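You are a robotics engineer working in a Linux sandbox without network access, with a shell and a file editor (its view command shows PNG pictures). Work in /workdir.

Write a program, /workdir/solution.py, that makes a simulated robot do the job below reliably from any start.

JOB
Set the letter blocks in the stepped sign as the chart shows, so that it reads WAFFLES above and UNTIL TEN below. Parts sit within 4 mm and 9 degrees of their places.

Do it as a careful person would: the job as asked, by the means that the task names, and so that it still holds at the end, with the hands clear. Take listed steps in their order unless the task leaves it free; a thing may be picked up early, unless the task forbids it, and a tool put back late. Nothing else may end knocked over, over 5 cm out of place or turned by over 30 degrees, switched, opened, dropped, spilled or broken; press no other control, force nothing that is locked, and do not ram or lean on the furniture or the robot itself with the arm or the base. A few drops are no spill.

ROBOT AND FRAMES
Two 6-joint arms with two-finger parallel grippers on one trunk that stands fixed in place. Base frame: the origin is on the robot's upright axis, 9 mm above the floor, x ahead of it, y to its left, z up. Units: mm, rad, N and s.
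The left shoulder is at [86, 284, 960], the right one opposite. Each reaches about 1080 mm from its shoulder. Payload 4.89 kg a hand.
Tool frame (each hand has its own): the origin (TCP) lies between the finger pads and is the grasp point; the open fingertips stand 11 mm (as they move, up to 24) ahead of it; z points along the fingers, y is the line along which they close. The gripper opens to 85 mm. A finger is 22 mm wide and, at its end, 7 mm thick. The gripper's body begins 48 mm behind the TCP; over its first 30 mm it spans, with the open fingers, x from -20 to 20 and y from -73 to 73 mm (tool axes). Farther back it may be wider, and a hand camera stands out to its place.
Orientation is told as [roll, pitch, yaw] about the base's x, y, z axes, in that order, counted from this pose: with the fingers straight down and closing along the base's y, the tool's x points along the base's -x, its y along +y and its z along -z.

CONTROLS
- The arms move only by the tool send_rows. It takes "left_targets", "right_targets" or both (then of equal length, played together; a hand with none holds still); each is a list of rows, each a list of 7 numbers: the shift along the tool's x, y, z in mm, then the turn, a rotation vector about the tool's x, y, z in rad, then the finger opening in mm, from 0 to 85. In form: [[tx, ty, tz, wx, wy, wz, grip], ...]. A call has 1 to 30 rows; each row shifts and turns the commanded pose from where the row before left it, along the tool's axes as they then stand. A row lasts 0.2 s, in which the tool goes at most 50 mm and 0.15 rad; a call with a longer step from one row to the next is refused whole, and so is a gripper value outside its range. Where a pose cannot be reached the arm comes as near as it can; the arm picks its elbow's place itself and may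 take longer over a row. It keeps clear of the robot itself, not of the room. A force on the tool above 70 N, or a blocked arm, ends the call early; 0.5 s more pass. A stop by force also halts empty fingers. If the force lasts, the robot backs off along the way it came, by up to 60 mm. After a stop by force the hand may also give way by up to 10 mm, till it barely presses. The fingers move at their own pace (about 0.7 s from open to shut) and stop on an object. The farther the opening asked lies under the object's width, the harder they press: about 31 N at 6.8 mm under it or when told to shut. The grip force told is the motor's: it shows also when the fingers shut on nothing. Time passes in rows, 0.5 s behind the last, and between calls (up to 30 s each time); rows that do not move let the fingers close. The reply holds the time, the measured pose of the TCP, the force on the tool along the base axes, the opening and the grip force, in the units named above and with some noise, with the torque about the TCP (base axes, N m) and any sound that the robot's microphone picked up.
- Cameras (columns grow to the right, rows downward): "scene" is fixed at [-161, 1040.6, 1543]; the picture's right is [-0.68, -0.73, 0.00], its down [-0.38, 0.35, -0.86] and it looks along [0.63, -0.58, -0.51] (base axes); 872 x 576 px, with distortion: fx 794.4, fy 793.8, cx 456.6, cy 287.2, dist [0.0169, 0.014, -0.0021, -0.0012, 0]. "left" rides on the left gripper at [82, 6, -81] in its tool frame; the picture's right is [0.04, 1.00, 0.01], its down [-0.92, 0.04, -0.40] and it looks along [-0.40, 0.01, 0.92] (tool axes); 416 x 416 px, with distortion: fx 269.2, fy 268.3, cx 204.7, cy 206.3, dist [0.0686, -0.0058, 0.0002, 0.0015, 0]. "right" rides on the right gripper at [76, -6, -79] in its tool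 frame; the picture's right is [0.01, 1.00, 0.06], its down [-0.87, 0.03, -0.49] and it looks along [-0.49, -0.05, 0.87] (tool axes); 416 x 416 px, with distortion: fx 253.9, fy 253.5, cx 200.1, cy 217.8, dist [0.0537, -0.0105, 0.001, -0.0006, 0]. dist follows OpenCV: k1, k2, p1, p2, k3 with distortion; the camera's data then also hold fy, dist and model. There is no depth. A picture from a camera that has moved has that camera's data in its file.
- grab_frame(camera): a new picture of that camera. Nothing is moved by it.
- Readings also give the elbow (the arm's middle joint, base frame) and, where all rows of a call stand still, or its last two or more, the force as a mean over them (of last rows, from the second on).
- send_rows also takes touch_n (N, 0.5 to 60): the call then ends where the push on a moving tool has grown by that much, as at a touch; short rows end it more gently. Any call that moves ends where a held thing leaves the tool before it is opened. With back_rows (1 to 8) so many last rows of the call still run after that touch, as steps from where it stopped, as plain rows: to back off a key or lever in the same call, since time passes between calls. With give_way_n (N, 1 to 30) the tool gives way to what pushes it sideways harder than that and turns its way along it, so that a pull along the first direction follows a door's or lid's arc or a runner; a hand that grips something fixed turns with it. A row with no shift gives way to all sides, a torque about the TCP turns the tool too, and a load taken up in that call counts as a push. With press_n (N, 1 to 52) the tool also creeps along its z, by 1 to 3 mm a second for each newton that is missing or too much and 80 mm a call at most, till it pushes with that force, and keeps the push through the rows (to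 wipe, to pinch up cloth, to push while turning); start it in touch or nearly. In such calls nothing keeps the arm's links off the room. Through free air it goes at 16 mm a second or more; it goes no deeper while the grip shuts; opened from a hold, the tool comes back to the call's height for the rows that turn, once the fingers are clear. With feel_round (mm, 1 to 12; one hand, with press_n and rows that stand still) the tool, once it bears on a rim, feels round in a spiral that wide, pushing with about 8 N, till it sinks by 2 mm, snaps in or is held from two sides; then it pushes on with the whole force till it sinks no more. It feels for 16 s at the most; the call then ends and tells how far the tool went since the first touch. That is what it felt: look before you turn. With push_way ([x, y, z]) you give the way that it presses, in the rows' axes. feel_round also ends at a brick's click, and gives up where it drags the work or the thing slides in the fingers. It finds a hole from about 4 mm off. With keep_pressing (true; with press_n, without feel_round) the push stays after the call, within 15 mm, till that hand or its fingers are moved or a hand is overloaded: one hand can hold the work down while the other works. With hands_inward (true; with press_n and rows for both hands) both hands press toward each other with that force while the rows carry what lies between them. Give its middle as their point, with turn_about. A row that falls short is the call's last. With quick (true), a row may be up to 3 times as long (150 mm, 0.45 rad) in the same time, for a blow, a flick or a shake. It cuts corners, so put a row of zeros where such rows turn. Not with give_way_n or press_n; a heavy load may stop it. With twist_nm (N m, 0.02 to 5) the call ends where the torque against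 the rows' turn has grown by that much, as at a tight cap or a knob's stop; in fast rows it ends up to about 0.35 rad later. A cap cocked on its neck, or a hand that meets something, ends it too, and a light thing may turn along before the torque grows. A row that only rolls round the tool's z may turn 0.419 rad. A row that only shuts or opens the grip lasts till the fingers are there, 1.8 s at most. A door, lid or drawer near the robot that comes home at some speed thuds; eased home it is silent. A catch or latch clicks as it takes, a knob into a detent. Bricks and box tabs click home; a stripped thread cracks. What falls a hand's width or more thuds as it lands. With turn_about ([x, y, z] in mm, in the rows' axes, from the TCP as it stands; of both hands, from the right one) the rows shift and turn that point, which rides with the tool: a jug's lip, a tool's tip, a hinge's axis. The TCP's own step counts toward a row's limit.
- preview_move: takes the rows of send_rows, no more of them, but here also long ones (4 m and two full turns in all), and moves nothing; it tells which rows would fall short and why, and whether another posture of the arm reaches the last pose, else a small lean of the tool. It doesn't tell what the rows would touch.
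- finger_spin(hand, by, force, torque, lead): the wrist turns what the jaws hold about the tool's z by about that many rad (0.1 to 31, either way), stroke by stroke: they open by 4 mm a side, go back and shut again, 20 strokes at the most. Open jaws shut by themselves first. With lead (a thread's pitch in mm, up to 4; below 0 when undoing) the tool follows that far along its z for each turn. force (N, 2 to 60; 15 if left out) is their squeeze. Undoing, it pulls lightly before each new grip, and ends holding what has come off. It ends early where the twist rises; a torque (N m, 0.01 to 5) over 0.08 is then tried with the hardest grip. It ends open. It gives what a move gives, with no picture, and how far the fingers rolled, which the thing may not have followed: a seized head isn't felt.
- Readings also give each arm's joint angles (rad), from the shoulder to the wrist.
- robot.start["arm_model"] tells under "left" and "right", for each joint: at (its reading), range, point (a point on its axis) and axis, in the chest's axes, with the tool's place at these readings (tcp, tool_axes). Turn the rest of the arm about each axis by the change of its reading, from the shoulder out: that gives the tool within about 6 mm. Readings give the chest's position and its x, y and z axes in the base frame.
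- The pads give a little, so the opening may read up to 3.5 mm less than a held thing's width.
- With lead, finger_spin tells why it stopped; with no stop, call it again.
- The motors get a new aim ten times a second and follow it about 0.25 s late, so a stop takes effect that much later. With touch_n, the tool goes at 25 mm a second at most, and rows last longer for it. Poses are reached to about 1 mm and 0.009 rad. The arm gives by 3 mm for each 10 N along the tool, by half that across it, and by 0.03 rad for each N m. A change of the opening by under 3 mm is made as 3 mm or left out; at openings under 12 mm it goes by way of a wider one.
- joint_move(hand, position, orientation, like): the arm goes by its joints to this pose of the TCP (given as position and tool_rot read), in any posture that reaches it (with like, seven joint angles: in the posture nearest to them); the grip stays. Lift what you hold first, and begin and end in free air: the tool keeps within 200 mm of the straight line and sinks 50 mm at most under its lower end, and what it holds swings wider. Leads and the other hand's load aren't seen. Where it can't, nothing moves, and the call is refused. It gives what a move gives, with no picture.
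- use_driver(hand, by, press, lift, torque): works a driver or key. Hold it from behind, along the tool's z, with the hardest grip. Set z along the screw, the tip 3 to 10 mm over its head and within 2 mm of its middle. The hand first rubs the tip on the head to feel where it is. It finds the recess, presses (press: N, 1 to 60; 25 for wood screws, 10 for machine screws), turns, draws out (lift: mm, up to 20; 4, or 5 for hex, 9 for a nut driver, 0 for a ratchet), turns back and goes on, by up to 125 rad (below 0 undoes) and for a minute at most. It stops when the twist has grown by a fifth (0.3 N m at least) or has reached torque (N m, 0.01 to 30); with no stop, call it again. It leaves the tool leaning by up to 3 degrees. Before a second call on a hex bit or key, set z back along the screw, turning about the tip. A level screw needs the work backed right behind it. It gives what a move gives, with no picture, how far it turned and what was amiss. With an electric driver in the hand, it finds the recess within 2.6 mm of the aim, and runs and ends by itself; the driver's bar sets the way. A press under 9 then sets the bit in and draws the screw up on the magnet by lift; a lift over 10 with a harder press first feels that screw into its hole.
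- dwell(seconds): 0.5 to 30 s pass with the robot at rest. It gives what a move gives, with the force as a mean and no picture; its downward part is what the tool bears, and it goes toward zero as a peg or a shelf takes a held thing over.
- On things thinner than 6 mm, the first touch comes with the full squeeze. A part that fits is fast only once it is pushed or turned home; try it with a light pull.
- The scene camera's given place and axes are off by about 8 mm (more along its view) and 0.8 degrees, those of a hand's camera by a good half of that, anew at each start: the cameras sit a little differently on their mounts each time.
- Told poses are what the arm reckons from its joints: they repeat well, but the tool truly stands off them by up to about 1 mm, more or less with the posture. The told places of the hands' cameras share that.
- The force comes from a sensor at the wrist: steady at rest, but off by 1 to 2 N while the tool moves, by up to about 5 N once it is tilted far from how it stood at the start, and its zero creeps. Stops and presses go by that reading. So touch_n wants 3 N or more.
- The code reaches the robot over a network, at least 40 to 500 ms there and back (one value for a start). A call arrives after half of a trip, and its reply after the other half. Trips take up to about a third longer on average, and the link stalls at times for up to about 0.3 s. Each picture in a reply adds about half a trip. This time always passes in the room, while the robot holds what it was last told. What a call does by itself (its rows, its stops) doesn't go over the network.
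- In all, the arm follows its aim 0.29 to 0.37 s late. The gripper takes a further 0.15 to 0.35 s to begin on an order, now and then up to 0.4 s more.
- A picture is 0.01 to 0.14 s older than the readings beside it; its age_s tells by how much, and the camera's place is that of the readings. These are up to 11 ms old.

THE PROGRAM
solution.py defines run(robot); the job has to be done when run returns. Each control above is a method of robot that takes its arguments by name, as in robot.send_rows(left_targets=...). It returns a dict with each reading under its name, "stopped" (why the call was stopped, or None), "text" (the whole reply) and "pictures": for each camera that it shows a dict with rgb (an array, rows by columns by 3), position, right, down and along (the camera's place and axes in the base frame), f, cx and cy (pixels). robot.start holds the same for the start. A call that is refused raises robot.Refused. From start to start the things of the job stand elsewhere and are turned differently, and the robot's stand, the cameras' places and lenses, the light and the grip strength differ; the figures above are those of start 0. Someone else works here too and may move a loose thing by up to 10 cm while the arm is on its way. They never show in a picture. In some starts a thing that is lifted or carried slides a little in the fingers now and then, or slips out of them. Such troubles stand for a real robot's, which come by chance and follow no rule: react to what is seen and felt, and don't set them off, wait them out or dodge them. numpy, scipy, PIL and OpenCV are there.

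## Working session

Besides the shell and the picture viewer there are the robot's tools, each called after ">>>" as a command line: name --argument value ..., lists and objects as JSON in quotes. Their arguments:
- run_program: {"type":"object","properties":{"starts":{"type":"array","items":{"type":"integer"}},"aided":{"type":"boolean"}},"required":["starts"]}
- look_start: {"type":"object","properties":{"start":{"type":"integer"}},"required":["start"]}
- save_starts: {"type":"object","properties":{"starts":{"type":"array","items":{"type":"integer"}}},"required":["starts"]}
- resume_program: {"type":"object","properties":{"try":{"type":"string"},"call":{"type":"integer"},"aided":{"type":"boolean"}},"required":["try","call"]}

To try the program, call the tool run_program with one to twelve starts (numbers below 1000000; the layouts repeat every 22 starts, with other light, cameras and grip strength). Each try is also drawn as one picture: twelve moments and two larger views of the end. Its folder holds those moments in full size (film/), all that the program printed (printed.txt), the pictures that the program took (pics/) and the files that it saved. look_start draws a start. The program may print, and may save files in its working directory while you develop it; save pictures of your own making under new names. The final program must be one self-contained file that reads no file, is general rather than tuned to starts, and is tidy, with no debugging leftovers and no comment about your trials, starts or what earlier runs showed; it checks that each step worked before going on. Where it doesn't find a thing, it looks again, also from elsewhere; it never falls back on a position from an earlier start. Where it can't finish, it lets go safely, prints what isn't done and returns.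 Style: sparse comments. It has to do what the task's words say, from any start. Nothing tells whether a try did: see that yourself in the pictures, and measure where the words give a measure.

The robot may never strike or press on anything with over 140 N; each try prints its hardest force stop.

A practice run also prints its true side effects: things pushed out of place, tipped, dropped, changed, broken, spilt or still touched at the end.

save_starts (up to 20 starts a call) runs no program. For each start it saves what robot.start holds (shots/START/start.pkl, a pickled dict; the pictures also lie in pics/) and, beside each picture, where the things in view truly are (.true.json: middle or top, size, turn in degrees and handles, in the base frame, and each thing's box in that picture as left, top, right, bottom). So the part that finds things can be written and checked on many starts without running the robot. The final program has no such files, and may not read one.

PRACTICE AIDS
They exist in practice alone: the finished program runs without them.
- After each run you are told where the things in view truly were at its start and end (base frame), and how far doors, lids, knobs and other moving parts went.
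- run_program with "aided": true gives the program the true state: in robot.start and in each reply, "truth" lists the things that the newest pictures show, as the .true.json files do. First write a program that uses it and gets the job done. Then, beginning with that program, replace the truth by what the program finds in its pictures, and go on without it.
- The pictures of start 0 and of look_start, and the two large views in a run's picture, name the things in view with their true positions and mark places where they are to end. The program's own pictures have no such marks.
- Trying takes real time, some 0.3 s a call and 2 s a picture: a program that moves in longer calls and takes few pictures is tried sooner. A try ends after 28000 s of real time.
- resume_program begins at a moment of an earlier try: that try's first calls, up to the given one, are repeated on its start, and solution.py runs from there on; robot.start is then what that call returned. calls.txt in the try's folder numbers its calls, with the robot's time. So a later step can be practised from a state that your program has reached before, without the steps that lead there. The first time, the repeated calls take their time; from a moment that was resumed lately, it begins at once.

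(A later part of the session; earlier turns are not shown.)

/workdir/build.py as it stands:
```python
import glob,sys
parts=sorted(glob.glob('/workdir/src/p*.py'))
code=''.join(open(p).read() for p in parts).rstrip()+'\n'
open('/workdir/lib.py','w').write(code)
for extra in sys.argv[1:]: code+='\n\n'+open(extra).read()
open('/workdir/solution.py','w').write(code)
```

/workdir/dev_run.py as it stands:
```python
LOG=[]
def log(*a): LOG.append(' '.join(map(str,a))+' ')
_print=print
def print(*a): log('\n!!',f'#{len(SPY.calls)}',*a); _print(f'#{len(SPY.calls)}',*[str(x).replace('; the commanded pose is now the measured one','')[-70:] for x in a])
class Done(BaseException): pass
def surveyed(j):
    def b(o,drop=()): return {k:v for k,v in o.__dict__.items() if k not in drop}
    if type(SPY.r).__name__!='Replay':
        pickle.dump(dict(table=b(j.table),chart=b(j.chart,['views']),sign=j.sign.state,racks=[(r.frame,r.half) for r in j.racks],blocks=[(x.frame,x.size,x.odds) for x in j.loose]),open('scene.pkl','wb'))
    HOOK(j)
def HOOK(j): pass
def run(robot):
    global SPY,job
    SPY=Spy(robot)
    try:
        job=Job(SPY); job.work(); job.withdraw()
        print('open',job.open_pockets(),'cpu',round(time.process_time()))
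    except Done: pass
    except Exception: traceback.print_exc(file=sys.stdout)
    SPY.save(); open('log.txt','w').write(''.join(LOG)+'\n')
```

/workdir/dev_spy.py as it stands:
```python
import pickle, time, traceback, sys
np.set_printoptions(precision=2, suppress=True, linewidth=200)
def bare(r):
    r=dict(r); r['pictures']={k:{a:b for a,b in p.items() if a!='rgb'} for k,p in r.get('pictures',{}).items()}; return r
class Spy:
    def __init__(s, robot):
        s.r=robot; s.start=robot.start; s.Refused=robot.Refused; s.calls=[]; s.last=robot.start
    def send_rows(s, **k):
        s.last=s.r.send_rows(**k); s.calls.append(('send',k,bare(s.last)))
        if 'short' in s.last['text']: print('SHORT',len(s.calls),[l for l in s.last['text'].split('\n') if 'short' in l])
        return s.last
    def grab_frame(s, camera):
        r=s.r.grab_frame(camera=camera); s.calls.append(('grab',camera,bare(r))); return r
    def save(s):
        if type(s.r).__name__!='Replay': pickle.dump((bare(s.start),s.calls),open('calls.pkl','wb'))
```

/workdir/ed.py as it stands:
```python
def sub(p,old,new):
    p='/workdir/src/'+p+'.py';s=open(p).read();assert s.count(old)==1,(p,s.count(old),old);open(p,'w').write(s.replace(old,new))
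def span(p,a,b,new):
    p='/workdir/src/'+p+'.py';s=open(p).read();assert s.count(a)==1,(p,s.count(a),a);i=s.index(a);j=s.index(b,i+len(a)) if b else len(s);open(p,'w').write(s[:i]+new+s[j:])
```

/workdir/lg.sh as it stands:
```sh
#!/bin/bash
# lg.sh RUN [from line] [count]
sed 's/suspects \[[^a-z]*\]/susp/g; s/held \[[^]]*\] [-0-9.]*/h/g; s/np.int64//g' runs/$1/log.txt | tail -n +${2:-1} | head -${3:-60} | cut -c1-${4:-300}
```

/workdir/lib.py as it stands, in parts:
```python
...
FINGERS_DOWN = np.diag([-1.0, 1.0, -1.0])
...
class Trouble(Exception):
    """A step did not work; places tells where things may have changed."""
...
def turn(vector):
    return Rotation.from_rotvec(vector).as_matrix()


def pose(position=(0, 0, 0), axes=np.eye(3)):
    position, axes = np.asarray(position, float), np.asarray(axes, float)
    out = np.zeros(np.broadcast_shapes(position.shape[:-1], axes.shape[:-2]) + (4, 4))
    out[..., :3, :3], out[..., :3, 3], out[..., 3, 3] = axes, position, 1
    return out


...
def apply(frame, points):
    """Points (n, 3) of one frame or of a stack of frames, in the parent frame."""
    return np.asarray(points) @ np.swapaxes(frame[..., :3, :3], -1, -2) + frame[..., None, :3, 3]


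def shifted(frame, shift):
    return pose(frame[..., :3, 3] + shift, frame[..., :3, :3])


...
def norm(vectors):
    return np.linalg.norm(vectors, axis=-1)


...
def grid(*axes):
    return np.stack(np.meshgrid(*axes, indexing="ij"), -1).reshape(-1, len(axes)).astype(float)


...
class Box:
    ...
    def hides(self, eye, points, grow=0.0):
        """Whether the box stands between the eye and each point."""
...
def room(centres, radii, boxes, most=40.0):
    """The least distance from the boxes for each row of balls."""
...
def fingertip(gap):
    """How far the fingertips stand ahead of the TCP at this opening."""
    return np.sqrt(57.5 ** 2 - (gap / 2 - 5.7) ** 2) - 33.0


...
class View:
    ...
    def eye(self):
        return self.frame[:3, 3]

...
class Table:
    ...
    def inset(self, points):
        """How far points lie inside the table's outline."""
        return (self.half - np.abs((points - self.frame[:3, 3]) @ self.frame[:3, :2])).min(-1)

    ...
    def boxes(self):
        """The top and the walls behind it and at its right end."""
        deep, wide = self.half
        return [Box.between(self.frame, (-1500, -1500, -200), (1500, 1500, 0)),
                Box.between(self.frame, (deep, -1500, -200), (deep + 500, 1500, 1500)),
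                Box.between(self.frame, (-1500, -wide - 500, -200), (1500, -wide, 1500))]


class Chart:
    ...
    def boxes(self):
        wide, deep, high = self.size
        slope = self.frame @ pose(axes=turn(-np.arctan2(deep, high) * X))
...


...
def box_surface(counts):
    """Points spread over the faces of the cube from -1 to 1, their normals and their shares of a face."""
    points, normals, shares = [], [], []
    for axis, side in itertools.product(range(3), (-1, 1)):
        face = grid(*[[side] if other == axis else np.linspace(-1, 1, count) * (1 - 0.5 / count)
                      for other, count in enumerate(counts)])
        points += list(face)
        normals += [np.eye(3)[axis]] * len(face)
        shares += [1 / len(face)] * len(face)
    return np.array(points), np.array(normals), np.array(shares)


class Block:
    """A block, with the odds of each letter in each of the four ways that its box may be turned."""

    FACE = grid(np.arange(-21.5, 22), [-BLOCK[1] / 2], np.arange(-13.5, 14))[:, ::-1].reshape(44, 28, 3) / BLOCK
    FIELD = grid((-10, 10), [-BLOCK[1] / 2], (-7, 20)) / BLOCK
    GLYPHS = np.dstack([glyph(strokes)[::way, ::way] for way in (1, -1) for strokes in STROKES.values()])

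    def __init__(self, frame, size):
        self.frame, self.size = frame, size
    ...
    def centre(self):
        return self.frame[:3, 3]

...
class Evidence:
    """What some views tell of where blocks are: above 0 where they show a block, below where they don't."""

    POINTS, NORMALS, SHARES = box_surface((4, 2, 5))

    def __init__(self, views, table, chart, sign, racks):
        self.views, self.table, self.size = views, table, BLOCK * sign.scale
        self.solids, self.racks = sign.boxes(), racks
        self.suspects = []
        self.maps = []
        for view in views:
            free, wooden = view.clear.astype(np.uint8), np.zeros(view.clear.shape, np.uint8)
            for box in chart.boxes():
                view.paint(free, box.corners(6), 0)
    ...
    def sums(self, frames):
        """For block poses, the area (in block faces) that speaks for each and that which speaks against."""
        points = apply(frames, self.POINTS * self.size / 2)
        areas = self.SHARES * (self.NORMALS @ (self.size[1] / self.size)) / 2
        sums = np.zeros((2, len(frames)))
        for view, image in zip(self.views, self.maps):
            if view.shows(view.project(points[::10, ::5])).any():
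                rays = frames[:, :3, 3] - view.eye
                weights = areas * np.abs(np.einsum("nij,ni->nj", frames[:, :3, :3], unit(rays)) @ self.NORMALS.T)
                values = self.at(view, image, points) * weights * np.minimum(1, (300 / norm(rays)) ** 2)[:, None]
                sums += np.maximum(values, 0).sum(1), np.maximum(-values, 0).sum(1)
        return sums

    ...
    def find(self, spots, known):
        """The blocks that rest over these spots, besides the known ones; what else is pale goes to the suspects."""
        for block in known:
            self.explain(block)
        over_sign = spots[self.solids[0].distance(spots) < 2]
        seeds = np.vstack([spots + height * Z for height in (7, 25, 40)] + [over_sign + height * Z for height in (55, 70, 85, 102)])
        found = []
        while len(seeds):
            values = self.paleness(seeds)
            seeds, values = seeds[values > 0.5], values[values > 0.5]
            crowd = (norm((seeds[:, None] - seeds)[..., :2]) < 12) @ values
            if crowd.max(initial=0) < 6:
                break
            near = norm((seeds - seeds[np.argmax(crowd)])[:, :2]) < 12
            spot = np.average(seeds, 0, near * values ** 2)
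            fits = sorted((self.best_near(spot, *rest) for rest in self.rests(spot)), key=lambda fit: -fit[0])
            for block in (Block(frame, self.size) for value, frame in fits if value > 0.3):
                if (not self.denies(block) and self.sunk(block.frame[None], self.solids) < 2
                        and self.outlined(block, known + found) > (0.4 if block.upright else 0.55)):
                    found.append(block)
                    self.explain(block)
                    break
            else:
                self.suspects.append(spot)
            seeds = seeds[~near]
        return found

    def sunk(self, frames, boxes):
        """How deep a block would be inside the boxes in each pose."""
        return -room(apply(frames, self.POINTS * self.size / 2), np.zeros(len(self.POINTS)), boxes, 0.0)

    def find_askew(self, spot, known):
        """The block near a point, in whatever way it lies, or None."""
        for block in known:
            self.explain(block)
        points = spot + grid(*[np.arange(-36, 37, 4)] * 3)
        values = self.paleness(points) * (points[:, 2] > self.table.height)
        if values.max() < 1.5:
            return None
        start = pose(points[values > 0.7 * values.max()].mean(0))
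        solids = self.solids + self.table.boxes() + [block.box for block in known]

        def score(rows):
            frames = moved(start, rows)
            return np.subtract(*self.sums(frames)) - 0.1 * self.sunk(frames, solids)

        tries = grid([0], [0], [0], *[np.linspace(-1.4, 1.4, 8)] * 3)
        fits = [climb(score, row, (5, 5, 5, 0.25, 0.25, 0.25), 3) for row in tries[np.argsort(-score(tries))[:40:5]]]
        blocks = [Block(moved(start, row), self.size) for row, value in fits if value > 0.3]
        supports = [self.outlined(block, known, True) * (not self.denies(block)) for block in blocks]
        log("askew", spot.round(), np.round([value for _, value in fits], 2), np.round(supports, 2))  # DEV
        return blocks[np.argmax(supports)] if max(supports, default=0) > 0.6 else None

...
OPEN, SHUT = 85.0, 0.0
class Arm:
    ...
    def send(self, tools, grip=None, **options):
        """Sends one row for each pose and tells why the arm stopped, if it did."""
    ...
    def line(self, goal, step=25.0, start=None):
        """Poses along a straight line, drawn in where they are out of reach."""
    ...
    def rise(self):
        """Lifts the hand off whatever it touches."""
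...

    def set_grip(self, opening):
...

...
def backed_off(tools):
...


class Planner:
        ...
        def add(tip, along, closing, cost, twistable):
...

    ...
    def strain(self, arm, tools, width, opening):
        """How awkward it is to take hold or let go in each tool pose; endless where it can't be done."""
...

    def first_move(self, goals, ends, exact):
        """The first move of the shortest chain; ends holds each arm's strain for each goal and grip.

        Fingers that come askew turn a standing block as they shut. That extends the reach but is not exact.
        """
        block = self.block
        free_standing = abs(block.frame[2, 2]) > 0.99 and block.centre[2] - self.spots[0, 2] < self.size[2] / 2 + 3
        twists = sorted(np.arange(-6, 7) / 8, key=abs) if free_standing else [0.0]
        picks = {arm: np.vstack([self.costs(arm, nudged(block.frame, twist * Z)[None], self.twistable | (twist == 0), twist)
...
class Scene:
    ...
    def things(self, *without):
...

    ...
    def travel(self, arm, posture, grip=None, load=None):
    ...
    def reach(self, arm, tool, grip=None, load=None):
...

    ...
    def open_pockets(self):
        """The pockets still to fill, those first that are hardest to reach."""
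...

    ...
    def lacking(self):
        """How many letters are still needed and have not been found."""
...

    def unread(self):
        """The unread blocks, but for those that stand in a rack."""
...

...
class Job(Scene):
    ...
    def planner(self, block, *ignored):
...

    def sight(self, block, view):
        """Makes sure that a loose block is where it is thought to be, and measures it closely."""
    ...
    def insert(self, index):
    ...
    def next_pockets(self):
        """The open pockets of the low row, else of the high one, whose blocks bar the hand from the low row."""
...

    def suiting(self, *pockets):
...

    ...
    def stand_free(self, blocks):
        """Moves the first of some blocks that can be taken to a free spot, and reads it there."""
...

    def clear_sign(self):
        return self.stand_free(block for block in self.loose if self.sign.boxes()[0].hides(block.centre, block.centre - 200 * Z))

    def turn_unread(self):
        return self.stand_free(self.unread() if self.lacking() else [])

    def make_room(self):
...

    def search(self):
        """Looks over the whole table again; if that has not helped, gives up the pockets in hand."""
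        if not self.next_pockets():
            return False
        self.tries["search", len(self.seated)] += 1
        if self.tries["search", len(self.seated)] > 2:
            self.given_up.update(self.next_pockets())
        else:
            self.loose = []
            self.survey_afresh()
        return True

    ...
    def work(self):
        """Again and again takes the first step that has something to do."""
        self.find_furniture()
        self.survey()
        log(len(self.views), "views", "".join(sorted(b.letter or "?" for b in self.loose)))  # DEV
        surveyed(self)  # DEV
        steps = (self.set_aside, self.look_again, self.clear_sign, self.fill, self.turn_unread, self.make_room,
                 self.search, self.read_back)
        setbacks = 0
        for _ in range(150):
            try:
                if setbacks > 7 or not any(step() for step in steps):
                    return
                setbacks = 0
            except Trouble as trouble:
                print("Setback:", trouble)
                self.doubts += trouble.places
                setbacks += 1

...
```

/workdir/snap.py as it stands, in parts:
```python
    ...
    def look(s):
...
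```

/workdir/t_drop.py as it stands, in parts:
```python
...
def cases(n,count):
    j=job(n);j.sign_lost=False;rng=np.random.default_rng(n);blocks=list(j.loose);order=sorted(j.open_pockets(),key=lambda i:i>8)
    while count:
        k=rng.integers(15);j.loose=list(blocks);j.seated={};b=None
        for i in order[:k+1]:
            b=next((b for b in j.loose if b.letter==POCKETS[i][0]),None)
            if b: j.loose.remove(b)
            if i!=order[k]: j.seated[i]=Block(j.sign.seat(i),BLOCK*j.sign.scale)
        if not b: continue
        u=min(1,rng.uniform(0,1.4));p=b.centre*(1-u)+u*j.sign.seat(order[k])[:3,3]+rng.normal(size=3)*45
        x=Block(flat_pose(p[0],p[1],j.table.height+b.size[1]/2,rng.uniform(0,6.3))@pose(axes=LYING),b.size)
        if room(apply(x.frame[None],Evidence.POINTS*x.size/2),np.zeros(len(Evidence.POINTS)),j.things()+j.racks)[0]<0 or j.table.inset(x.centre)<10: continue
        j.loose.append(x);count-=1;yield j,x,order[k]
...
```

```bash
cd /workdir && cat tmp/drop.txt; ./lg.sh 023_start143 1 80 200
```

```text
{0.0: 0.945, 0.125: 0.018, 0.25: 0.009, 0.375: 0.004, 0.5: 0.004, 9.0: 0.021}
[[1, 28, 149, 927, 74, 135], [207, 63, 69, 1079, 76, 135], [3, 37, 91, 956, 67, 135], [2, 27, 110, 953, 74, 135], [232, 68, 105, 1114, 110, 135], [10, 98, 120, 986, 80, 126], [7, 96, 110, 995, 80, 126], [0, 115, 124, 968, 66, 126], [15, 105, 119, 984, 78, 126], [2, 101, 163, 912, 63, 126], [13, 4, 94, 959, 83, 127], [0, 13, 173, 891, 65, 131]]
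cal 10 10 [843.32 198.39 739.45   4.99  97.29] .83 .86 .76 .80 .81 .85 .83 .79 .84 .88 .83 .83 .80 .90 .86 .76 .80 .79 susp 0 0 32 views AEEFFHILLMNNPSTTUW 
#71 N8 l c0.0 w12 t1 tw0.0 F see 1.0 0.01 0.85 h 0.71 sign 0.98 sign 0.94 in 3.4 PRESSED 3.4 ok 0.88 
#86 E7 l c0.0 w12 t1 tw0.0 F see 0.6 0.01 0.88 h 0.74 sign 0.99 sign 0.96 in 0.2 ok 0.79 
#99 T6 l c0.0 w12 t1 tw0.0 F see 1.1 0.02 0.89 h 0.66 sign 0.99 sign 0.94 in -0.1 ok 0.79 
#112 L4 l c0.0 w12 t1 tw0.0 F see 0.9 0.01 0.83 h 0.72 sign 0.98 sign 0.91 in -0.2 ok 0.80 
#125 I3 l c0.0 w12 t1 tw0.0 F see 1.1 0.02 0.88 h 0.68 sign 0.94 sign 0.93 in 0.0 ok 0.80 
#138 T2 l c0.0 w12 t1 tw0.0 F see 1.2 0.01 0.87 h 0.57 sign 0.94 sign 0.95 in 0.1 ok 0.75 
#151 N1 r c6.0 w12 t30 tw-0.125 [707.  63.] see 0.9 0.01 0.85 
!! #157 Setback: the right hand did not arrive (stopped in row 3 (right hand): the held thing left the tool; the commanded pose is now the measured one) .87 askew [1050. -247.  745.] [3.01 3.02 3.02 3
#172 N1 r c11.5 w31 t38 tw0.0 [707.  63.] see 2.3 0.01 0.78 
!! #179 Setback: the fingers missed a block .93 askew [ 977. -286.  745.] [2.91 2.91 2.91 2.86 2.85 2.91 2.92 2.92] [0.97 0.97 0.97 0.97 0.97 0.97 0.97 0.97] susp 0 0 
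#191 N1 r c11.2 w31 t38 tw0.0 [707.  63.] see 1.5 0.00 0.84 h 0.92 cov 0 down -0.2 see 0.7 0.01 0.81 
#203 N1 l c5.4 w31 t53 tw0.0 [656. 651.] see 1.0 0.00 0.73 h 0.71 cov 0 down 0.7 see 2.1 0.00 0.89 
#215 N1 l c0.0 w12 t1 tw0.0 F see 1.7 0.03 0.79 h 0.59 sign 0.92 sign 0.86 in -0.2 ok 0.78 
#228 U0 l c0.0 w12 t1 tw0.0 F see 1.3 0.02 0.82 h 0.64 sign 0.89 sign 0.85 in 0.2 ok 0.74 
#241 S15 l c0.4 w12 t8 tw0.0 F see 1.2 0.01 0.85 h 0.73 sign 0.88 sign 0.79 in -0.3 ok 0.88 
#254 E14 l c0.0 w12 t1 tw0.0 F see 0.7 0.02 0.90 h 0.68 sign 0.90 sign 0.94 in -0.0 ok 0.77 
#267 L13 l c4.0 w12 t23 tw0.0 [656. 651.] see 2.0 0.01 0.85 h 0.78 cov 0 down 0.2 see 0.3 0.01 0.92 
#278 L13 l c0.0 w12 t1 tw0.0 F see 0.6 0.02 0.82 
!! #284 Setback: the left hand did not arrive (stopped in row 8 (left hand): the held thing left the tool; the commanded pose is now the measured one) sign 0.87 .81 askew [859. 465. 745.] [3.69 3.68 3
#302 F12 l c0.0 w12 t1 tw0.0 F see 0.5 0.03 0.83 h 0.75 sign 0.89 sign 0.92 in -0.1 ok 0.79 
#315 F11 l c0.0 w12 t1 tw0.0 F see 0.4 0.00 0.82 h 0.59 sign 0.88 sign 0.93 in 0.2 ok 0.66 
#329 A10 r c4.1 w12 t23 tw0.0 [694. 122.] see 0.7 0.01 0.95 h 0.75 cov 0 down 0.6 see 1.1 0.00 0.95 
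#341 A10 l c0.0 w12 t1 tw0.0 F see 0.8 0.00 0.85 h 0.66 sign 0.91 sign 0.85 in 0.1 ok 0.74 
#355 W9 l c0.0 w12 t1 tw0.0 F see 0.1 0.02 0.78 h 0.66 sign 0.91 sign 0.89 in -0.2 ok 0.71 
#368 NoneNone l c4.5 w31 t45 tw0.0 F see 3.2 0.00 0.88 
!! #374 Setback: the left hand did not arrive (stopped in row 5 (left hand): the held thing left the tool; the commanded pose is now the measured one) .88 askew [897. 511. 745.] [3.1  3.11 3.11 3.1  3
#387 L13 l c5.4 w31 t53 tw0.0 [656. 651.] see 2.0 0.02 0.86 h 0.82 cov 0 down 0.2 see 0.2 0.02 0.94 
#399 L13 l c0.0 w12 t1 tw0.0 F see 0.4 0.00 0.87 
!! #405 Setback: the left hand did not arrive (stopped in row 6 (left hand): the held thing left the tool; the commanded pose is now the measured one) .74 askew [756. 620. 745.] [3.61 3.62 3.62 3.63 3
#417 L13 l c5.4 w31 t53 tw0.0 [656. 651.] see 1.4 0.02 0.88 h 0.74 cov 0 down -0.3 see 0.3 0.02 0.90 
#428 L13 l c0.0 w12 t1 tw0.0 F see 0.6 0.01 0.90 h 0.64 sign 0.66 sign 0.84 in -0.3 ok 0.73 
back UNTILTENWAFFLES 2 [] 0.83 [1.5  0.08] 
!! #448 open [] cpu 168 
```

View /workdir/runs/023_start143/film.png

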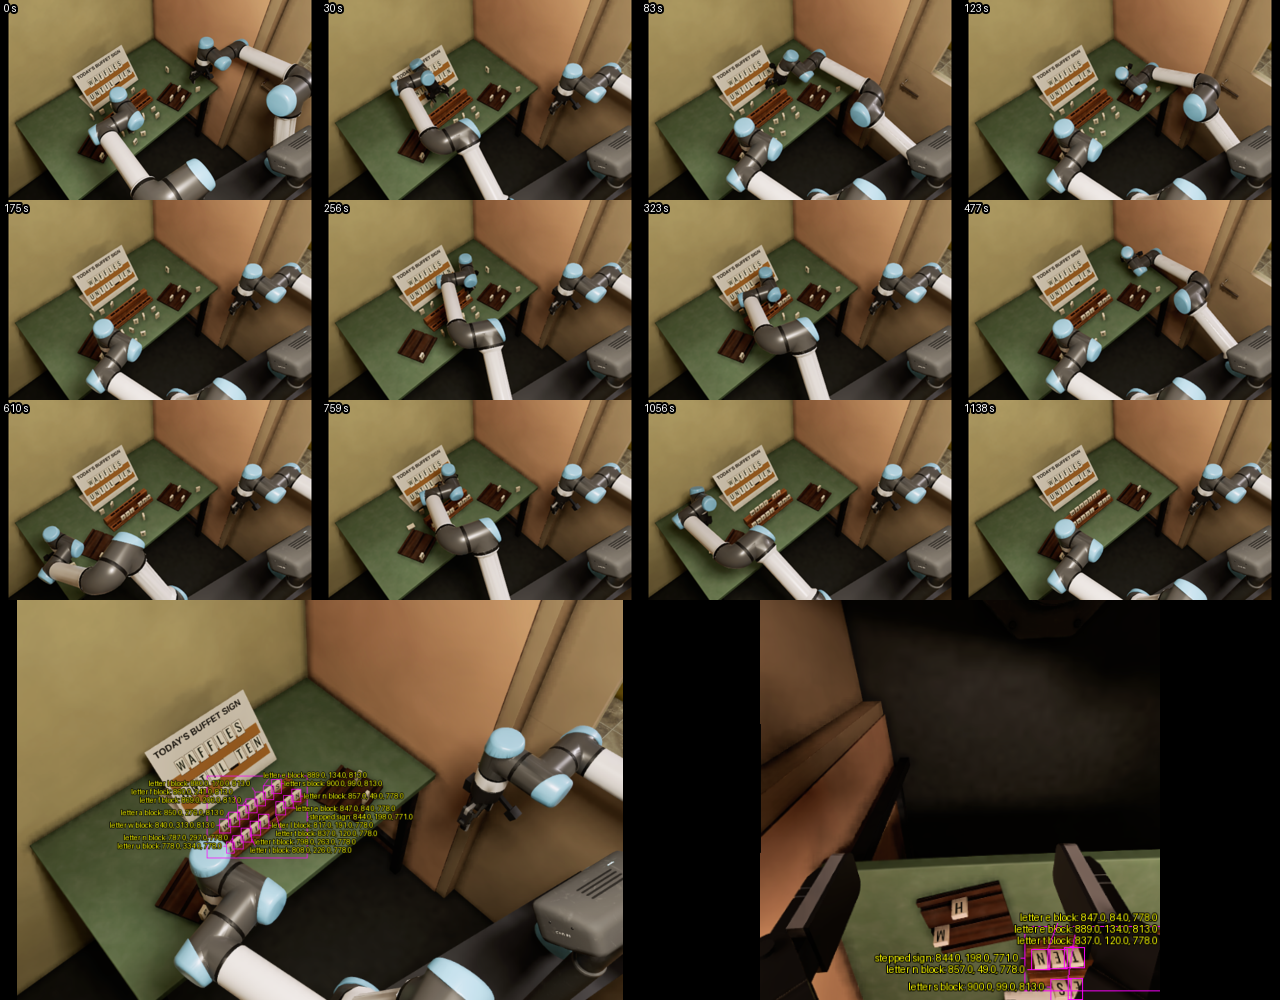

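```bash
cd /workdir && cp -r src src_bak_023 && cat > e1.py <<'EOF'
from ed import *
sub('p5_blocks','''    return np.array(points), np.array(normals), np.array(shares)

''','''    return np.array(points), np.array(normals), np.array(shares)


SURFACE, NORMALS, SHARES = box_surface((4, 2, 5))


def sunk(frames, size, boxes):
    """How deep a block would be inside the boxes in each pose."""
    return -room(apply(frames, SURFACE * size / 2), np.zeros(len(SURFACE)), boxes, 0.0)

''')
sub('p5_blocks','''    POINTS, NORMALS, SHARES = box_surface((4, 2, 5))

''','')
sub('p5_blocks','''        points = apply(frames, self.POINTS * self.size / 2)
        areas = self.SHARES * (self.NORMALS @ (self.size[1] / self.size)) / 2''','''        points = apply(frames, SURFACE * self.size / 2)
        areas = SHARES * (NORMALS @ (self.size[1] / self.size)) / 2''')
sub('p5_blocks','@ self.NORMALS.T','@ NORMALS.T')
sub('p5_blocks','self.sunk(block.frame[None], self.solids)','sunk(block.frame[None], self.size, self.solids)')
span('p5_blocks','    def sunk(self, frames, boxes):','    def find_askew','')
sub('p5_blocks','self.sunk(frames, solids)','sunk(frames, self.size, solids)')
sub('p6_arm','''    def first_move(self, goals, ends, exact):''','''    def drag(self, shifts):
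        """An arm, a pose of its shut fingertips on the block and one of the shifts after which it can be taken, or None."""
        frame = self.block.frame
        grips = sum(np.isfinite(self.costs(arm, shifted(frame, shifts))).sum(1) for arm in self.boxes)
        order = np.argsort(norm(shifts) / 60 - np.log1p(np.minimum(grips, 20)))
        top = np.eye(3)[np.argmax(np.abs(frame[2, :3]))]
        points = np.unique(grid(*[(-0.25, 0, 0.25)] * 3) * (1 - top), axis=0) + top * np.sign(frame[2, :3]) / 2
        rows = grid(np.arange(16) * np.pi / 8, np.radians((3, 13, 23, 33, 45)), np.arange(4) * np.pi / 2)
        axes = turn(rows[:, :1] * Z) @ turn(rows[:, 1:2] * Y) @ turn(rows[:, 2:] * Z) @ FINGERS_DOWN
        lowest = np.sign(axes[:, 2].round(3)) * (11, 7.5, fingertip(SHUT))
        tools = (pose(apply(frame, points * self.size)[:, None], axes) @ pose(-lowest)).reshape(-1, 4, 4)
        starts = {arm: self.strain(arm, tools, SHUT, SHUT) + 3 * np.repeat(norm(points), len(axes)) for arm in self.boxes}
        for shift, (arm, costs) in itertools.product(shifts[order[grips[order] > 0][:80]], starts.items()):
            fine = np.flatnonzero(np.isfinite(costs))
            for share in np.linspace(1, 0, int(norm(shift) / 15) + 1, endpoint=False):
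                if len(fine):
                    fine = fine[np.isfinite(self.strain(arm, shifted(tools[fine], share * shift), SHUT, SHUT))]
            if len(fine):
                return arm, tools[fine[np.argmin(costs[fine])]], shift
        return None

    def first_move(self, goals, ends, exact):''')
sub('p8_set','''    def clear_sign(self):
        return self.stand_free(block for block in self.loose if self.sign.boxes()[0].hides(block.centre, block.centre - 200 * Z))

    def turn_unread(self):
        return self.stand_free(self.unread() if self.lacking() else [])
''','''    def on_sign(self):
        return [block for block in self.loose if self.sign.boxes()[0].hides(block.centre, block.centre - 200 * Z)]

    def maybe_needed(self):
        return self.unread() if self.lacking() else []

    def clear_sign(self):
        return self.stand_free(self.on_sign())

    def turn_unread(self):
        return self.stand_free(self.maybe_needed())
''')
sub('p8_set','''    def search(self):''','''    def slides(self, block):
        """The shifts along the table that nothing stands in the way of."""
        ways = turn((self.sign.state[3] + np.arange(48)[:, None] * np.pi / 24) * Z) @ X
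        shifts = ways[:, None] * np.arange(0, 250, 8)[:, None]
        depths = sunk(shifted(block.frame, shifts.reshape(-1, 3)), block.size, self.things(block) + self.racks)
        free = depths.reshape(len(ways), -1) < min(depths[0] + 0.5, 4)
        free &= self.table.inset(block.centre + shifts) >= min(self.table.inset(block.centre) - 1, 50)
        return shifts[:, 3::3][np.logical_and.accumulate(free, 1)[:, 3::3]]

    def drag(self, block, arm, tool, shift):
        log(f"\\n#{len(SPY.calls)} DRAG {block.letter} {arm.name[0]}", block.centre.round(), shift.round(), tool[:3, 2])  # DEV
        before = block.centre
        self.reach(arm, backed_off(tool), OPEN)
        self.sight(block, arm.look())
        self.loose.remove(block)
        self.doubts += [block.centre, block.centre + shift]
        tool = shifted(tool, block.centre - before)
        near = shifted(tool, 12 * Z)
        arm.set_grip(SHUT)
        met = arm.send(arm.line(near, 5) + arm.line(shifted(tool, -6 * Z), 1.5, near), touch_n=4)
        log(f"met {(arm.tool - tool)[2, 3]:.1f}", arm.force)  # DEV
        if met and (arm.tool - tool)[2, 3] < 10:
            pressed = shifted(arm.tool, -1.5 * Z)
            met = arm.send([pressed] + arm.line(shifted(pressed, shift), 5, pressed), touch_n=25)
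            log(met, arm.force)  # DEV
        arm.rise()

    def drag_out(self):
        """Drags a fallen block that the fingers can't get round to where they can."""
        for block in dict.fromkeys(self.on_sign() + self.suiting(*self.next_pockets()) + self.maybe_needed()):
            shifts = [] if block.upright or self.tries["drag", len(self.seated)] > 5 else self.slides(block)
            plan = len(shifts) and self.planner(block).drag(shifts)
            if plan:
                self.tries["drag", len(self.seated)] += 1
                self.drag(block, *plan)
                return True
        return False

    def search(self):''')
sub('p8_set','''                 self.search, self.read_back)''','''                 self.drag_out, self.search, self.read_back)''')
EOF
python3 e1.py && python3 build.py dev_spy.py dev_run.py && grep -n "POINTS\|self.sunk" src/*.py *.py | grep -v "^lib\|^solution\|^e1" | head; cat sn.py snap.py; cat dev_twist.py
sed -i 's/Evidence.POINTS/SURFACE/g' t_drop.py
cat > t_drag.py <<'EOF'
from t_drop import *
import time
def one(n):
    out=[]
    for j,x,index in cases(n,40):
        P=j.planner(x,*j.suiting(*j.open_pockets()))
        if any(np.isfinite(P.costs(a,x.frame[None])).any() for a in j.arms): continue
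        t=time.process_time();s=j.slides(x);plan=len(s) and j.planner(x).drag(s)
        out.append(f"{n} {x.centre.round()} sl{len(s)} "+(f"{plan[0].name[0]} {plan[2][:2].round()} t{np.degrees(np.arccos(-plan[1][2,2])):.0f}" if plan else 'NONE')+f" {time.process_time()-t:.0f}s")
    return out
if __name__=='__main__':
    from multiprocessing import Pool
    for o in Pool(2).map(one,[int(a) for a in sys.argv[1:]]): 
        for l in o: print(l)
EOF
timeout 570 python3 t_drag.py 135 156 126 127 131 132 2>&1 | tail -40
```

```text
t_drop.py:15:        if room(apply(x.frame[None],Evidence.POINTS*x.size/2),np.zeros(len(Evidence.POINTS)),j.things()+j.racks)[0]<0 or j.table.inset(x.centre)<10: continue
t_pix.py:11:            P=Evidence.POINTS*np.where(Evidence.NORMALS>0,1,0.75)*size/2;n=Evidence.NORMALS*np.sign(Evidence.POINTS)
from calls import *
from lib import *
import lib,glob
lib.log=lambda *a:None
np.set_printoptions(precision=1,suppress=True,linewidth=200)
SRUNS=sorted(f.split('/')[-2] for f in glob.glob('/workdir/runs/*/snaps.pkl'))
def truth_at(C,i,name,near):
    for c in C[i::-1]:
        T=[t for t in c[2].get('truth') or [] if name in t['name'] and 'centre' in t]
        if T: return min(T,key=lambda t:norm(t['centre']-near))
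def build(d):
    j=Job.__new__(Job);j.table=Table.__new__(Table);j.table.frame,j.table.half,j.table.height,j.table.yaw=d['table']
    j.chart=Chart.__new__(Chart);j.chart.frame,j.chart.size=d['chart'];j.sign=Sign(d['sign']);j.racks=[Box(*r) for r in d['racks']]
    j.loose=[Block(f.copy(),s) for f,s,l in d['loose']];j.seated={k:Block(f.copy(),s) for k,(f,s) in d['seated'].items()};j.views=[];j.doubts=[];j.sign_lost=False
    j.cams={}
    for n,(c,t,w) in d['cams'].items(): k=j.cams[n]=Camera();k.correction,k.table,k.white=c,t,w
    return j
def view_of(j,C,v):
    call,name,tool,gap=v;return View(C[call][2]['pictures'][name],j.cams[name],tool,gap)
def each(kind,runs=None):
    for r in runs or SRUNS:
        st,C=load(r)
        for d in pickle.load(open(f'/workdir/runs/{r}/snaps.pkl','rb')):
            if d['kind'] in kind: yield r,C,d
"""replays runs with their own code and stores snapshots at sight / held / track_sign / work_in / read_back"""
from replay import *
import importlib.util,os,copy
def snaps(run,stop=None):
    spec=importlib.util.spec_from_file_location('sol',f'/workdir/runs/{run}/solution.py');m=importlib.util.module_from_spec(spec);spec.loader.exec_module(m)
    rp=Replay(run,stop);m._print=lambda *a:None;S=[]
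    ol=m.Arm.look
    def look(s):
        v=ol(s);v.call=rp.i-1;v.gap=s.gap;v.name=s.name;return v
    m.Arm.look=look
    def ctx(j):
        return dict(i=rp.i,cams={a.name:(a.camera.correction.copy(),a.camera.table,a.camera.white) for a in j.arms},table=(j.table.frame,j.table.half,j.table.height,j.table.yaw),chart=(j.chart.frame,j.chart.size),
            sign=j.sign.state.copy(),racks=[(r.frame,r.half) for r in j.racks],loose=[(b.frame.copy(),b.size,b.letter) for b in j.loose],seated={k:(b.frame.copy(),b.size) for k,b in j.seated.items()})
    def vw(v): return (v.call,v.name,v.tool,v.gap)
    def wrap(cls,name,before,after=None):
        o=getattr(cls,name)
        def f(s,*a):
            d=dict(ctx(m.job),kind=name,**before(s,*a));S.append(d)
            try: r=o(s,*a);d['ok']=True;d['ret']=r;return r
            finally:
                d['end']=rp.i
                if after: d.update(after(s,*a))
        setattr(cls,name,f)
    wrap(m.Job,'sight',lambda s,b,v:dict(view=vw(v),block=s.loose.index(b)),lambda s,b,v:dict(out=b.frame.copy()))
    wrap(m.Job,'track_sign',lambda s,v,bl=(),*a:dict(view=vw(v),blockers=[(b.frame,b.half) for b in bl]),lambda s,*a:dict(out=s.sign.state.copy()))
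    wrap(m.Block,'held',lambda s,v,g,gap:dict(view=vw(v),grip=g,size=s.size))
    if isinstance(m.Job.__dict__['work_in'],staticmethod): ow=m.Job.work_in;m.Job.work_in=lambda s,*a:ow(*a)
    wrap(m.Job,'work_in',lambda s,arm,tool,*a:dict(arm=arm.name,tool=tool,now=arm.tool,grip=s.move.grip,mount=arm.mount))
    wrap(m.Job,'insert',lambda s,i:dict(index=i))
    orb=m.Job.read_back
    def rb(s): S.append(dict(ctx(s),kind='read_back'));raise End('read_back')
    m.Job.read_back=rb
    os.chdir('/workdir/tmp')
    try: m.run(rp)
    except End as e: print(run,e,len(S))
    os.chdir('/workdir');pickle.dump(S,open(f'runs/{run}/snaps.pkl','wb'))
if __name__=='__main__':
    for r in sys.argv[1:]: snaps(r)
def HOOK(j):
    used=[]
    for tw in (0,0.375,0.5,0.625,0.75):
        best=None
        for b in j.loose:
            if b in used or b.letter in ('P','H','M'): continue
            P=j.planner(b)
            for arm in j.arms:
                for t in (tw,-tw):
                    c=P.costs(arm,nudged(b.frame,t*Z)[None],(P.grip_costs==1.6)&(abs(P.grips[:,2,2]+.707)<.02),t)[0]
                    if best is None or c.min()<best[0]: best=(c.min(),b,arm,t,P.grips[c.argmin()],P.opening(b.size[1],t))
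        c,b,arm,t,g,o=best;used.append(b)
        m=Move(c,b,arm,g,b.size[1],o,t,nudged(b.frame,t*Z),False)
        try: j.transfer(m)
        except Trouble as e: print(e)
135 [1059.   -5.  738.] sl221 NONE 1s
135 [968. 228. 738.] sl60 NONE 0s
135 [965. 219. 738.] sl66 NONE 1s
135 [1077.  -59.  738.] sl316 NONE 1s
135 [980. 161. 738.] sl99 NONE 1s
135 [981. 178. 738.] sl79 NONE 0s
135 [1113.  -56.  738.] sl322 NONE 1s
156 [986.  10. 738.] sl89 NONE 1s
156 [1107. -230.  738.] sl282 NONE 1s
126 [988.  88. 746.] sl198 NONE 1s
126 [991.  68. 746.] sl207 NONE 1s
126 [973.  98. 746.] sl190 NONE 1s
126 [986.  89. 746.] sl209 NONE 1s
126 [953. 239. 746.] sl166 NONE 1s
127 [970. 119. 738.] sl74 NONE 1s
127 [973.  51. 738.] sl75 NONE 1s
127 [916. 177. 738.] sl121 NONE 1s
131 [941. 287. 750.] sl40 NONE 1s
132 [935.  13. 737.] sl116 NONE 1s
132 [936.   9. 737.] sl121 NONE 1s
```

```bash
cd /workdir && python3 - <<'EOF'
from ed import *
sub('p6_arm','lowest = np.sign(axes[:, 2].round(3))','lowest = -np.sign(axes[:, 2].round(3))')
EOF
python3 build.py dev_spy.py dev_run.py; timeout 570 python3 t_drag.py 135 156 126 127 131 132 2>&1 | tail -40
```

```text
135 [1059.   -5.  738.] sl221 r [-69.  20.] t45 1s
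135 [968. 228. 738.] sl60 l [ 0. 24.] t13 1s
135 [965. 219. 738.] sl66 l [24. -4.] t13 1s
135 [1077.  -59.  738.] sl316 r [-62.  37.] t45 0s
135 [980. 161. 738.] sl99 l [ 11. -95.] t23 1s
135 [981. 178. 738.] sl79 l [-8. 72.] t13 1s
135 [1113.  -56.  738.] sl322 NONE 0s
156 [986.  10. 738.] sl89 l [ -9. -47.] t33 1s
156 [1107. -230.  738.] sl282 r [-39. -27.] t45 1s
126 [988.  88. 746.] sl198 l [51. 50.] t33 1s
126 [991.  68. 746.] sl207 l [13. 95.] t33 1s
126 [973.  98. 746.] sl190 l [ 32. 116.] t23 1s
126 [986.  89. 746.] sl209 l [ 0. 24.] t23 1s
126 [953. 239. 746.] sl166 l [42. 24.] t13 1s
127 [970. 119. 738.] sl74 l [-16.  70.] t23 1s
127 [973.  51. 738.] sl75 r [  6. -72.] t33 1s
127 [916. 177. 738.] sl121 l [18. 16.] t3 1s
131 [941. 287. 750.] sl40 l [-24. 118.] t3 1s
132 [935.  13. 737.] sl116 l [ 21. -43.] t23 1s
132 [936.   9. 737.] sl121 l [  8. -23.] t23 1s
```

```bash
cd /workdir && cat > dev_drop.py <<'EOF'
def HOOK(j):
    global print
    rng=np.random.default_rng(int(j.sign.state[0]*100)); done=set(); travel=j.travel; insert=j.insert; now=[None]
    def quiet(*a):
        log('\n!!',f'#{len(SPY.calls)}',*[str(x)[:44] for x in a])
        if a[0]=='open': _print(len(SPY.calls),*a,'drops',len(done))
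    print=quiet
    def ins(i):
        now[0]=i
        try: insert(i)
        finally: now[0]=None
    def tr(arm,posture,grip=None,load=None):
        if load is None or now[0] is None or now[0] in done or rng.random()>0.6: return travel(arm,posture,grip,load)
        done.add(now[0])
        def follow(tools,grip=None):
            del arm.follow
            d=norm(np.array(tools)[:,:2,3]-tools[-1][:2,3]); k=max(1,int(np.argmax(d<=rng.uniform(-20,130).__abs__())))
            arm.send(tools[:k]); arm.send((tools[k:]+[tools[-1]]*4)[:4],arm.gap+10); arm.set_grip(SHUT)
            raise Trouble("DROP",arm.tool[:3,3])
        arm.follow=follow
        travel(arm,posture,grip,load)
    j.travel=tr; j.insert=ins
EOF
python3 build.py dev_spy.py dev_run.py dev_drop.py
```

```text
(no output)
```

>>> run_program --starts '[144,148,153,156]' --aided true

```text
start 144: the program ran to its end; ended at 4522 s after 1801 calls; force stops 0; side effects: ls block14 on the floor; picture: runs/024_start144/film.png
truly, at the start (base frame, mm): stepped sign middle [848.0, 47.0, 769.0], turned -87.0 degrees; letter n block middle [901.0, 470.0, 762.0], turned -129.0 degrees; letter f block middle [628.0, 11.0, 762.0], turned 87.0 degrees; letter s block middle [939.0, 227.0, 762.0], turned -121.0 degrees; letter f block middle [667.0, 127.0, 762.0], turned -157.0 degrees; letter l block middle [728.0, -35.0, 762.0], turned 38.0 degrees; letter w block middle [659.0, 340.0, 762.0], turned 178.0 degrees; letter t block middle [687.0, 467.0, 762.0], turned -169.0 degrees; letter t block middle [939.0, 300.0, 762.0], turned -61.0 degrees; letter a block middle [680.0, -436.0, 762.0], turned 115.0 degrees; letter n block middle [618.0, -266.0, 762.0], turned -159.0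 degrees; letter l block middle [757.0, 69.0, 762.0], turned 113.0 degrees; letter e block middle [1043.0, -193.0, 762.0], turned -31.0 degrees; letter i block middle [926.0, 61.0, 762.0], turned 114.0 degrees; letter u block middle [699.0, -75.0, 762.0], turned 1.0 degrees; letter e block middle [921.0, -289.0, 762.0], turned 69.0 degrees
truly, at the end (base frame, mm): stepped sign middle [849.0, 46.0, 769.0], turned -87.0 degrees; letter n block middle [830.0, -103.0, 776.0], turned -86.0 degrees; letter f block middle [876.0, 48.0, 811.0], turned -87.0 degrees; letter s block middle [839.0, 0.0, 780.0], turned -122.0 degrees; letter f block middle [874.0, 84.0, 811.0], turned -87.0 degrees; letter l block middle [822.0, 45.0, 776.0], turned -87.0 degrees; letter w block middle [869.0, 158.0, 811.0], turned -86.0 degrees; letter t block middle [817.0, 118.0, 776.0], turned -87.0 degrees; letter t block middle [825.0, -30.0, 776.0], turned -86.0 degrees; letter a block middle [872.0, 121.0, 811.0], turned -87.0 degrees; letter n block middle [192.0, 487.0, 14.0], turned -100.0 degrees; letter l block middle [878.0, 11.0, 811.0], turned -87.0 degrees; letter e block middle [828.0, -66.0, 776.0], turned -87.0 degrees; letter i block middle [820.0, 81.0, 776.0], turned -86.0 degrees; letter u block middle [813.0, 192.0, 776.0], turned -87.0 degrees; letter e block middle [880.0, -27.0, 811.0], turned -87.0 degrees
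1801 open [np.int64(15), np.int64(1)] cpu 665 drops 7

start 148: the program ran to its end; ended at 4994 s after 1946 calls; force stops 0; side effects: none; picture: runs/024_start148/film.png
truly, at the start (base frame, mm): stepped sign middle [895.0, 195.0, 770.0], turned -83.0 degrees; letter n block middle [696.0, 226.0, 764.0], turned 20.0 degrees; letter f block middle [791.0, 133.0, 764.0], turned 39.0 degrees; letter s block middle [787.0, 624.0, 764.0], turned -173.0 degrees; letter f block middle [678.0, 362.0, 764.0], turned 40.0 degrees; letter l block middle [797.0, 214.0, 764.0], turned 49.0 degrees; letter w block middle [647.0, 469.0, 764.0], turned 147.0 degrees; letter t block middle [966.0, 501.0, 764.0], turned -72.0 degrees; letter t block middle [1003.0, 189.0, 764.0], turned -90.0 degrees; letter a block middle [768.0, -255.0, 764.0], turned -179.0 degrees; letter n block middle [715.0, -107.0, 764.0], turned -34.0 degrees; letter l block middle [741.0, -185.0, 764.0], turned -109.0 degrees; letter e block middle [840.0, -282.0, 764.0], turned -28.0 degrees; letter i block middle [838.0, 5.0, 764.0], turned 11.0 degrees; letter u block middle [761.0, 6.0, 764.0], turned 59.0 degrees; letter e block middle [805.0, 89.0, 764.0], turned 3.0 degrees
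truly, at the end (base frame, mm): stepped sign middle [895.0, 195.0, 770.0], turned -83.0 degrees; letter n block middle [886.0, 50.0, 777.0], turned -83.0 degrees; letter f block middle [921.0, 198.0, 810.0], turned -83.0 degrees; letter s block middle [934.0, 93.0, 810.0], turned -83.0 degrees; letter f block middle [917.0, 233.0, 810.0], turned -83.0 degrees; letter l block middle [869.0, 191.0, 777.0], turned -83.0 degrees; letter w block middle [908.0, 303.0, 810.0], turned -83.0 degrees; letter t block middle [877.0, 121.0, 777.0], turned -83.0 degrees; letter t block middle [860.0, 262.0, 777.0], turned -83.0 degrees; letter a block middle [912.0, 268.0, 810.0], turned -83.0 degrees; letter n block middle [856.0, 297.0, 777.0], turned -83.0 degrees; letter l block middle [925.0, 162.0, 810.0], turned -83.0 degrees; letter e block middle [929.0, 127.0, 810.0], turned -83.0 degrees; letter i block middle [865.0, 226.0, 777.0], turned -83.0 degrees; letter u block middle [851.0, 332.0, 777.0], turned -83.0 degrees; letter e block middle [896.0, 87.0, 774.0], turned -83.0 degrees
1946 open [np.int64(7)] cpu 1039 drops 6

start 153: the program ran to its end; ended at 4958 s after 1824 calls; force stops 0; side effects: none; picture: runs/024_start153/film.png
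truly, at the start (base frame, mm): stepped sign middle [898.0, 211.0, 773.0], turned -71.0 degrees; letter n block middle [589.0, 307.0, 767.0], turned 113.0 degrees; letter f block middle [733.0, 342.0, 767.0], turned 46.0 degrees; letter s block middle [848.0, 579.0, 767.0], turned 66.0 degrees; letter f block middle [768.0, 294.0, 767.0], turned -52.0 degrees; letter l block middle [746.0, 60.0, 767.0], turned -28.0 degrees; letter w block middle [571.0, 377.0, 767.0], turned -10.0 degrees; letter t block middle [668.0, 351.0, 767.0], turned -117.0 degrees; letter t block middle [716.0, 632.0, 767.0], turned -115.0 degrees; letter a block middle [596.0, 244.0, 767.0], turned -30.0 degrees; letter n block middle [645.0, -26.0, 767.0], turned 128.0 degrees; letter l block middle [791.0, 148.0, 767.0], turned 77.0 degrees; letter e block middle [1010.0, -131.0, 767.0], turned 14.0 degrees; letter i block middle [725.0, 198.0, 767.0], turned 32.0 degrees; letter u block middle [663.0, 196.0, 767.0], turned -95.0 degrees; letter e block middle [823.0, -271.0, 767.0], turned 27.0 degrees
truly, at the end (base frame, mm): stepped sign middle [899.0, 211.0, 773.0], turned -71.0 degrees; letter n block middle [840.0, 304.0, 780.0], turned -71.0 degrees; letter f block middle [912.0, 253.0, 814.0], turned -71.0 degrees; letter s block middle [958.0, 119.0, 814.0], turned -71.0 degrees; letter f block middle [923.0, 220.0, 814.0], turned -71.0 degrees; letter l block middle [935.0, 187.0, 814.0], turned -71.0 degrees; letter w block middle [889.0, 321.0, 814.0], turned -71.0 degrees; letter t block middle [851.0, 271.0, 780.0], turned -71.0 degrees; letter t block middle [897.0, 136.0, 780.0], turned -71.0 degrees; letter a block middle [901.0, 287.0, 814.0], turned -71.0 degrees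; letter n block middle [920.0, 68.0, 780.0], turned -71.0 degrees; letter l block middle [874.0, 202.0, 780.0], turned -71.0 degrees; letter e block middle [985.0, 175.0, 752.0], turned -74.0 degrees; letter i block middle [863.0, 237.0, 780.0], turned -71.0 degrees; letter u block middle [828.0, 338.0, 780.0], turned -71.0 degrees; letter e block middle [922.0, 107.0, 777.0], turned -71.0 degrees
1824 open [np.int64(14), np.int64(7)] cpu 881 drops 11

start 156: the program ran to its end; ended at 3817 s after 1262 calls; force stops 0; side effects: none; picture: runs/024_start156/film.png
truly, at the start (base frame, mm): stepped sign middle [889.0, 14.0, 763.0], turned 87.0 degrees; letter n block middle [808.0, 183.0, 756.0], turned 132.0 degrees; letter f block middle [969.0, 304.0, 756.0], turned 4.0 degrees; letter s block middle [644.0, 418.0, 756.0], turned 136.0 degrees; letter f block middle [711.0, 150.0, 756.0], turned 163.0 degrees; letter l block middle [654.0, 321.0, 756.0], turned -102.0 degrees; letter w block middle [946.0, 354.0, 756.0], turned 21.0 degrees; letter t block middle [895.0, 457.0, 756.0], turned -11.0 degrees; letter t block middle [926.0, 218.0, 756.0], turned 22.0 degrees; letter a block middle [711.0, -138.0, 756.0], turned -164.0 degrees; letter n block middle [774.0, 17.0, 756.0], turned -19.0 degrees; letter l block middle [1016.0, -198.0, 756.0], turned 169.0 degrees; letter e block middle [672.0, -313.0, 756.0], turned 89.0 degrees; letter i block middle [1045.0, -151.0, 756.0], turned -62.0 degrees; letter u block middle [939.0, -346.0, 756.0], turned 114.0 degrees; letter e block middle [828.0, -435.0, 756.0], turned 63.0 degrees
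truly, at the end (base frame, mm): stepped sign middle [889.0, 14.0, 763.0], turned 87.0 degrees; letter n block middle [923.0, 160.0, 769.0], turned 87.0 degrees; letter f block middle [862.0, 15.0, 804.0], turned 87.0 degrees; letter s block middle [867.0, 125.0, 804.0], turned 87.0 degrees; letter f block middle [860.0, -22.0, 804.0], turned 87.0 degrees; letter l block middle [916.0, 13.0, 769.0], turned 88.0 degrees; letter w block middle [857.0, -95.0, 804.0], turned 87.0 degrees; letter t block middle [919.0, 87.0, 769.0], turned 88.0 degrees; letter t block middle [913.0, -61.0, 769.0], turned 87.0 degrees; letter a block middle [859.0, -58.0, 804.0], turned 87.0 degrees; letter n block middle [911.0, -97.0, 769.0], turned 87.0 degrees; letter l block middle [889.0, -54.0, 762.0], turned 177.0 degrees; letter e block middle [921.0, 124.0, 769.0], turned 87.0 degrees; letter i block middle [914.0, -24.0, 769.0], turned 88.0 degrees; letter u block middle [909.0, -134.0, 769.0], turned 87.0 degrees; letter e block middle [865.0, 90.0, 804.0], turned 87.0 degrees
1262 open [np.int64(13)] cpu 601 drops 11
```

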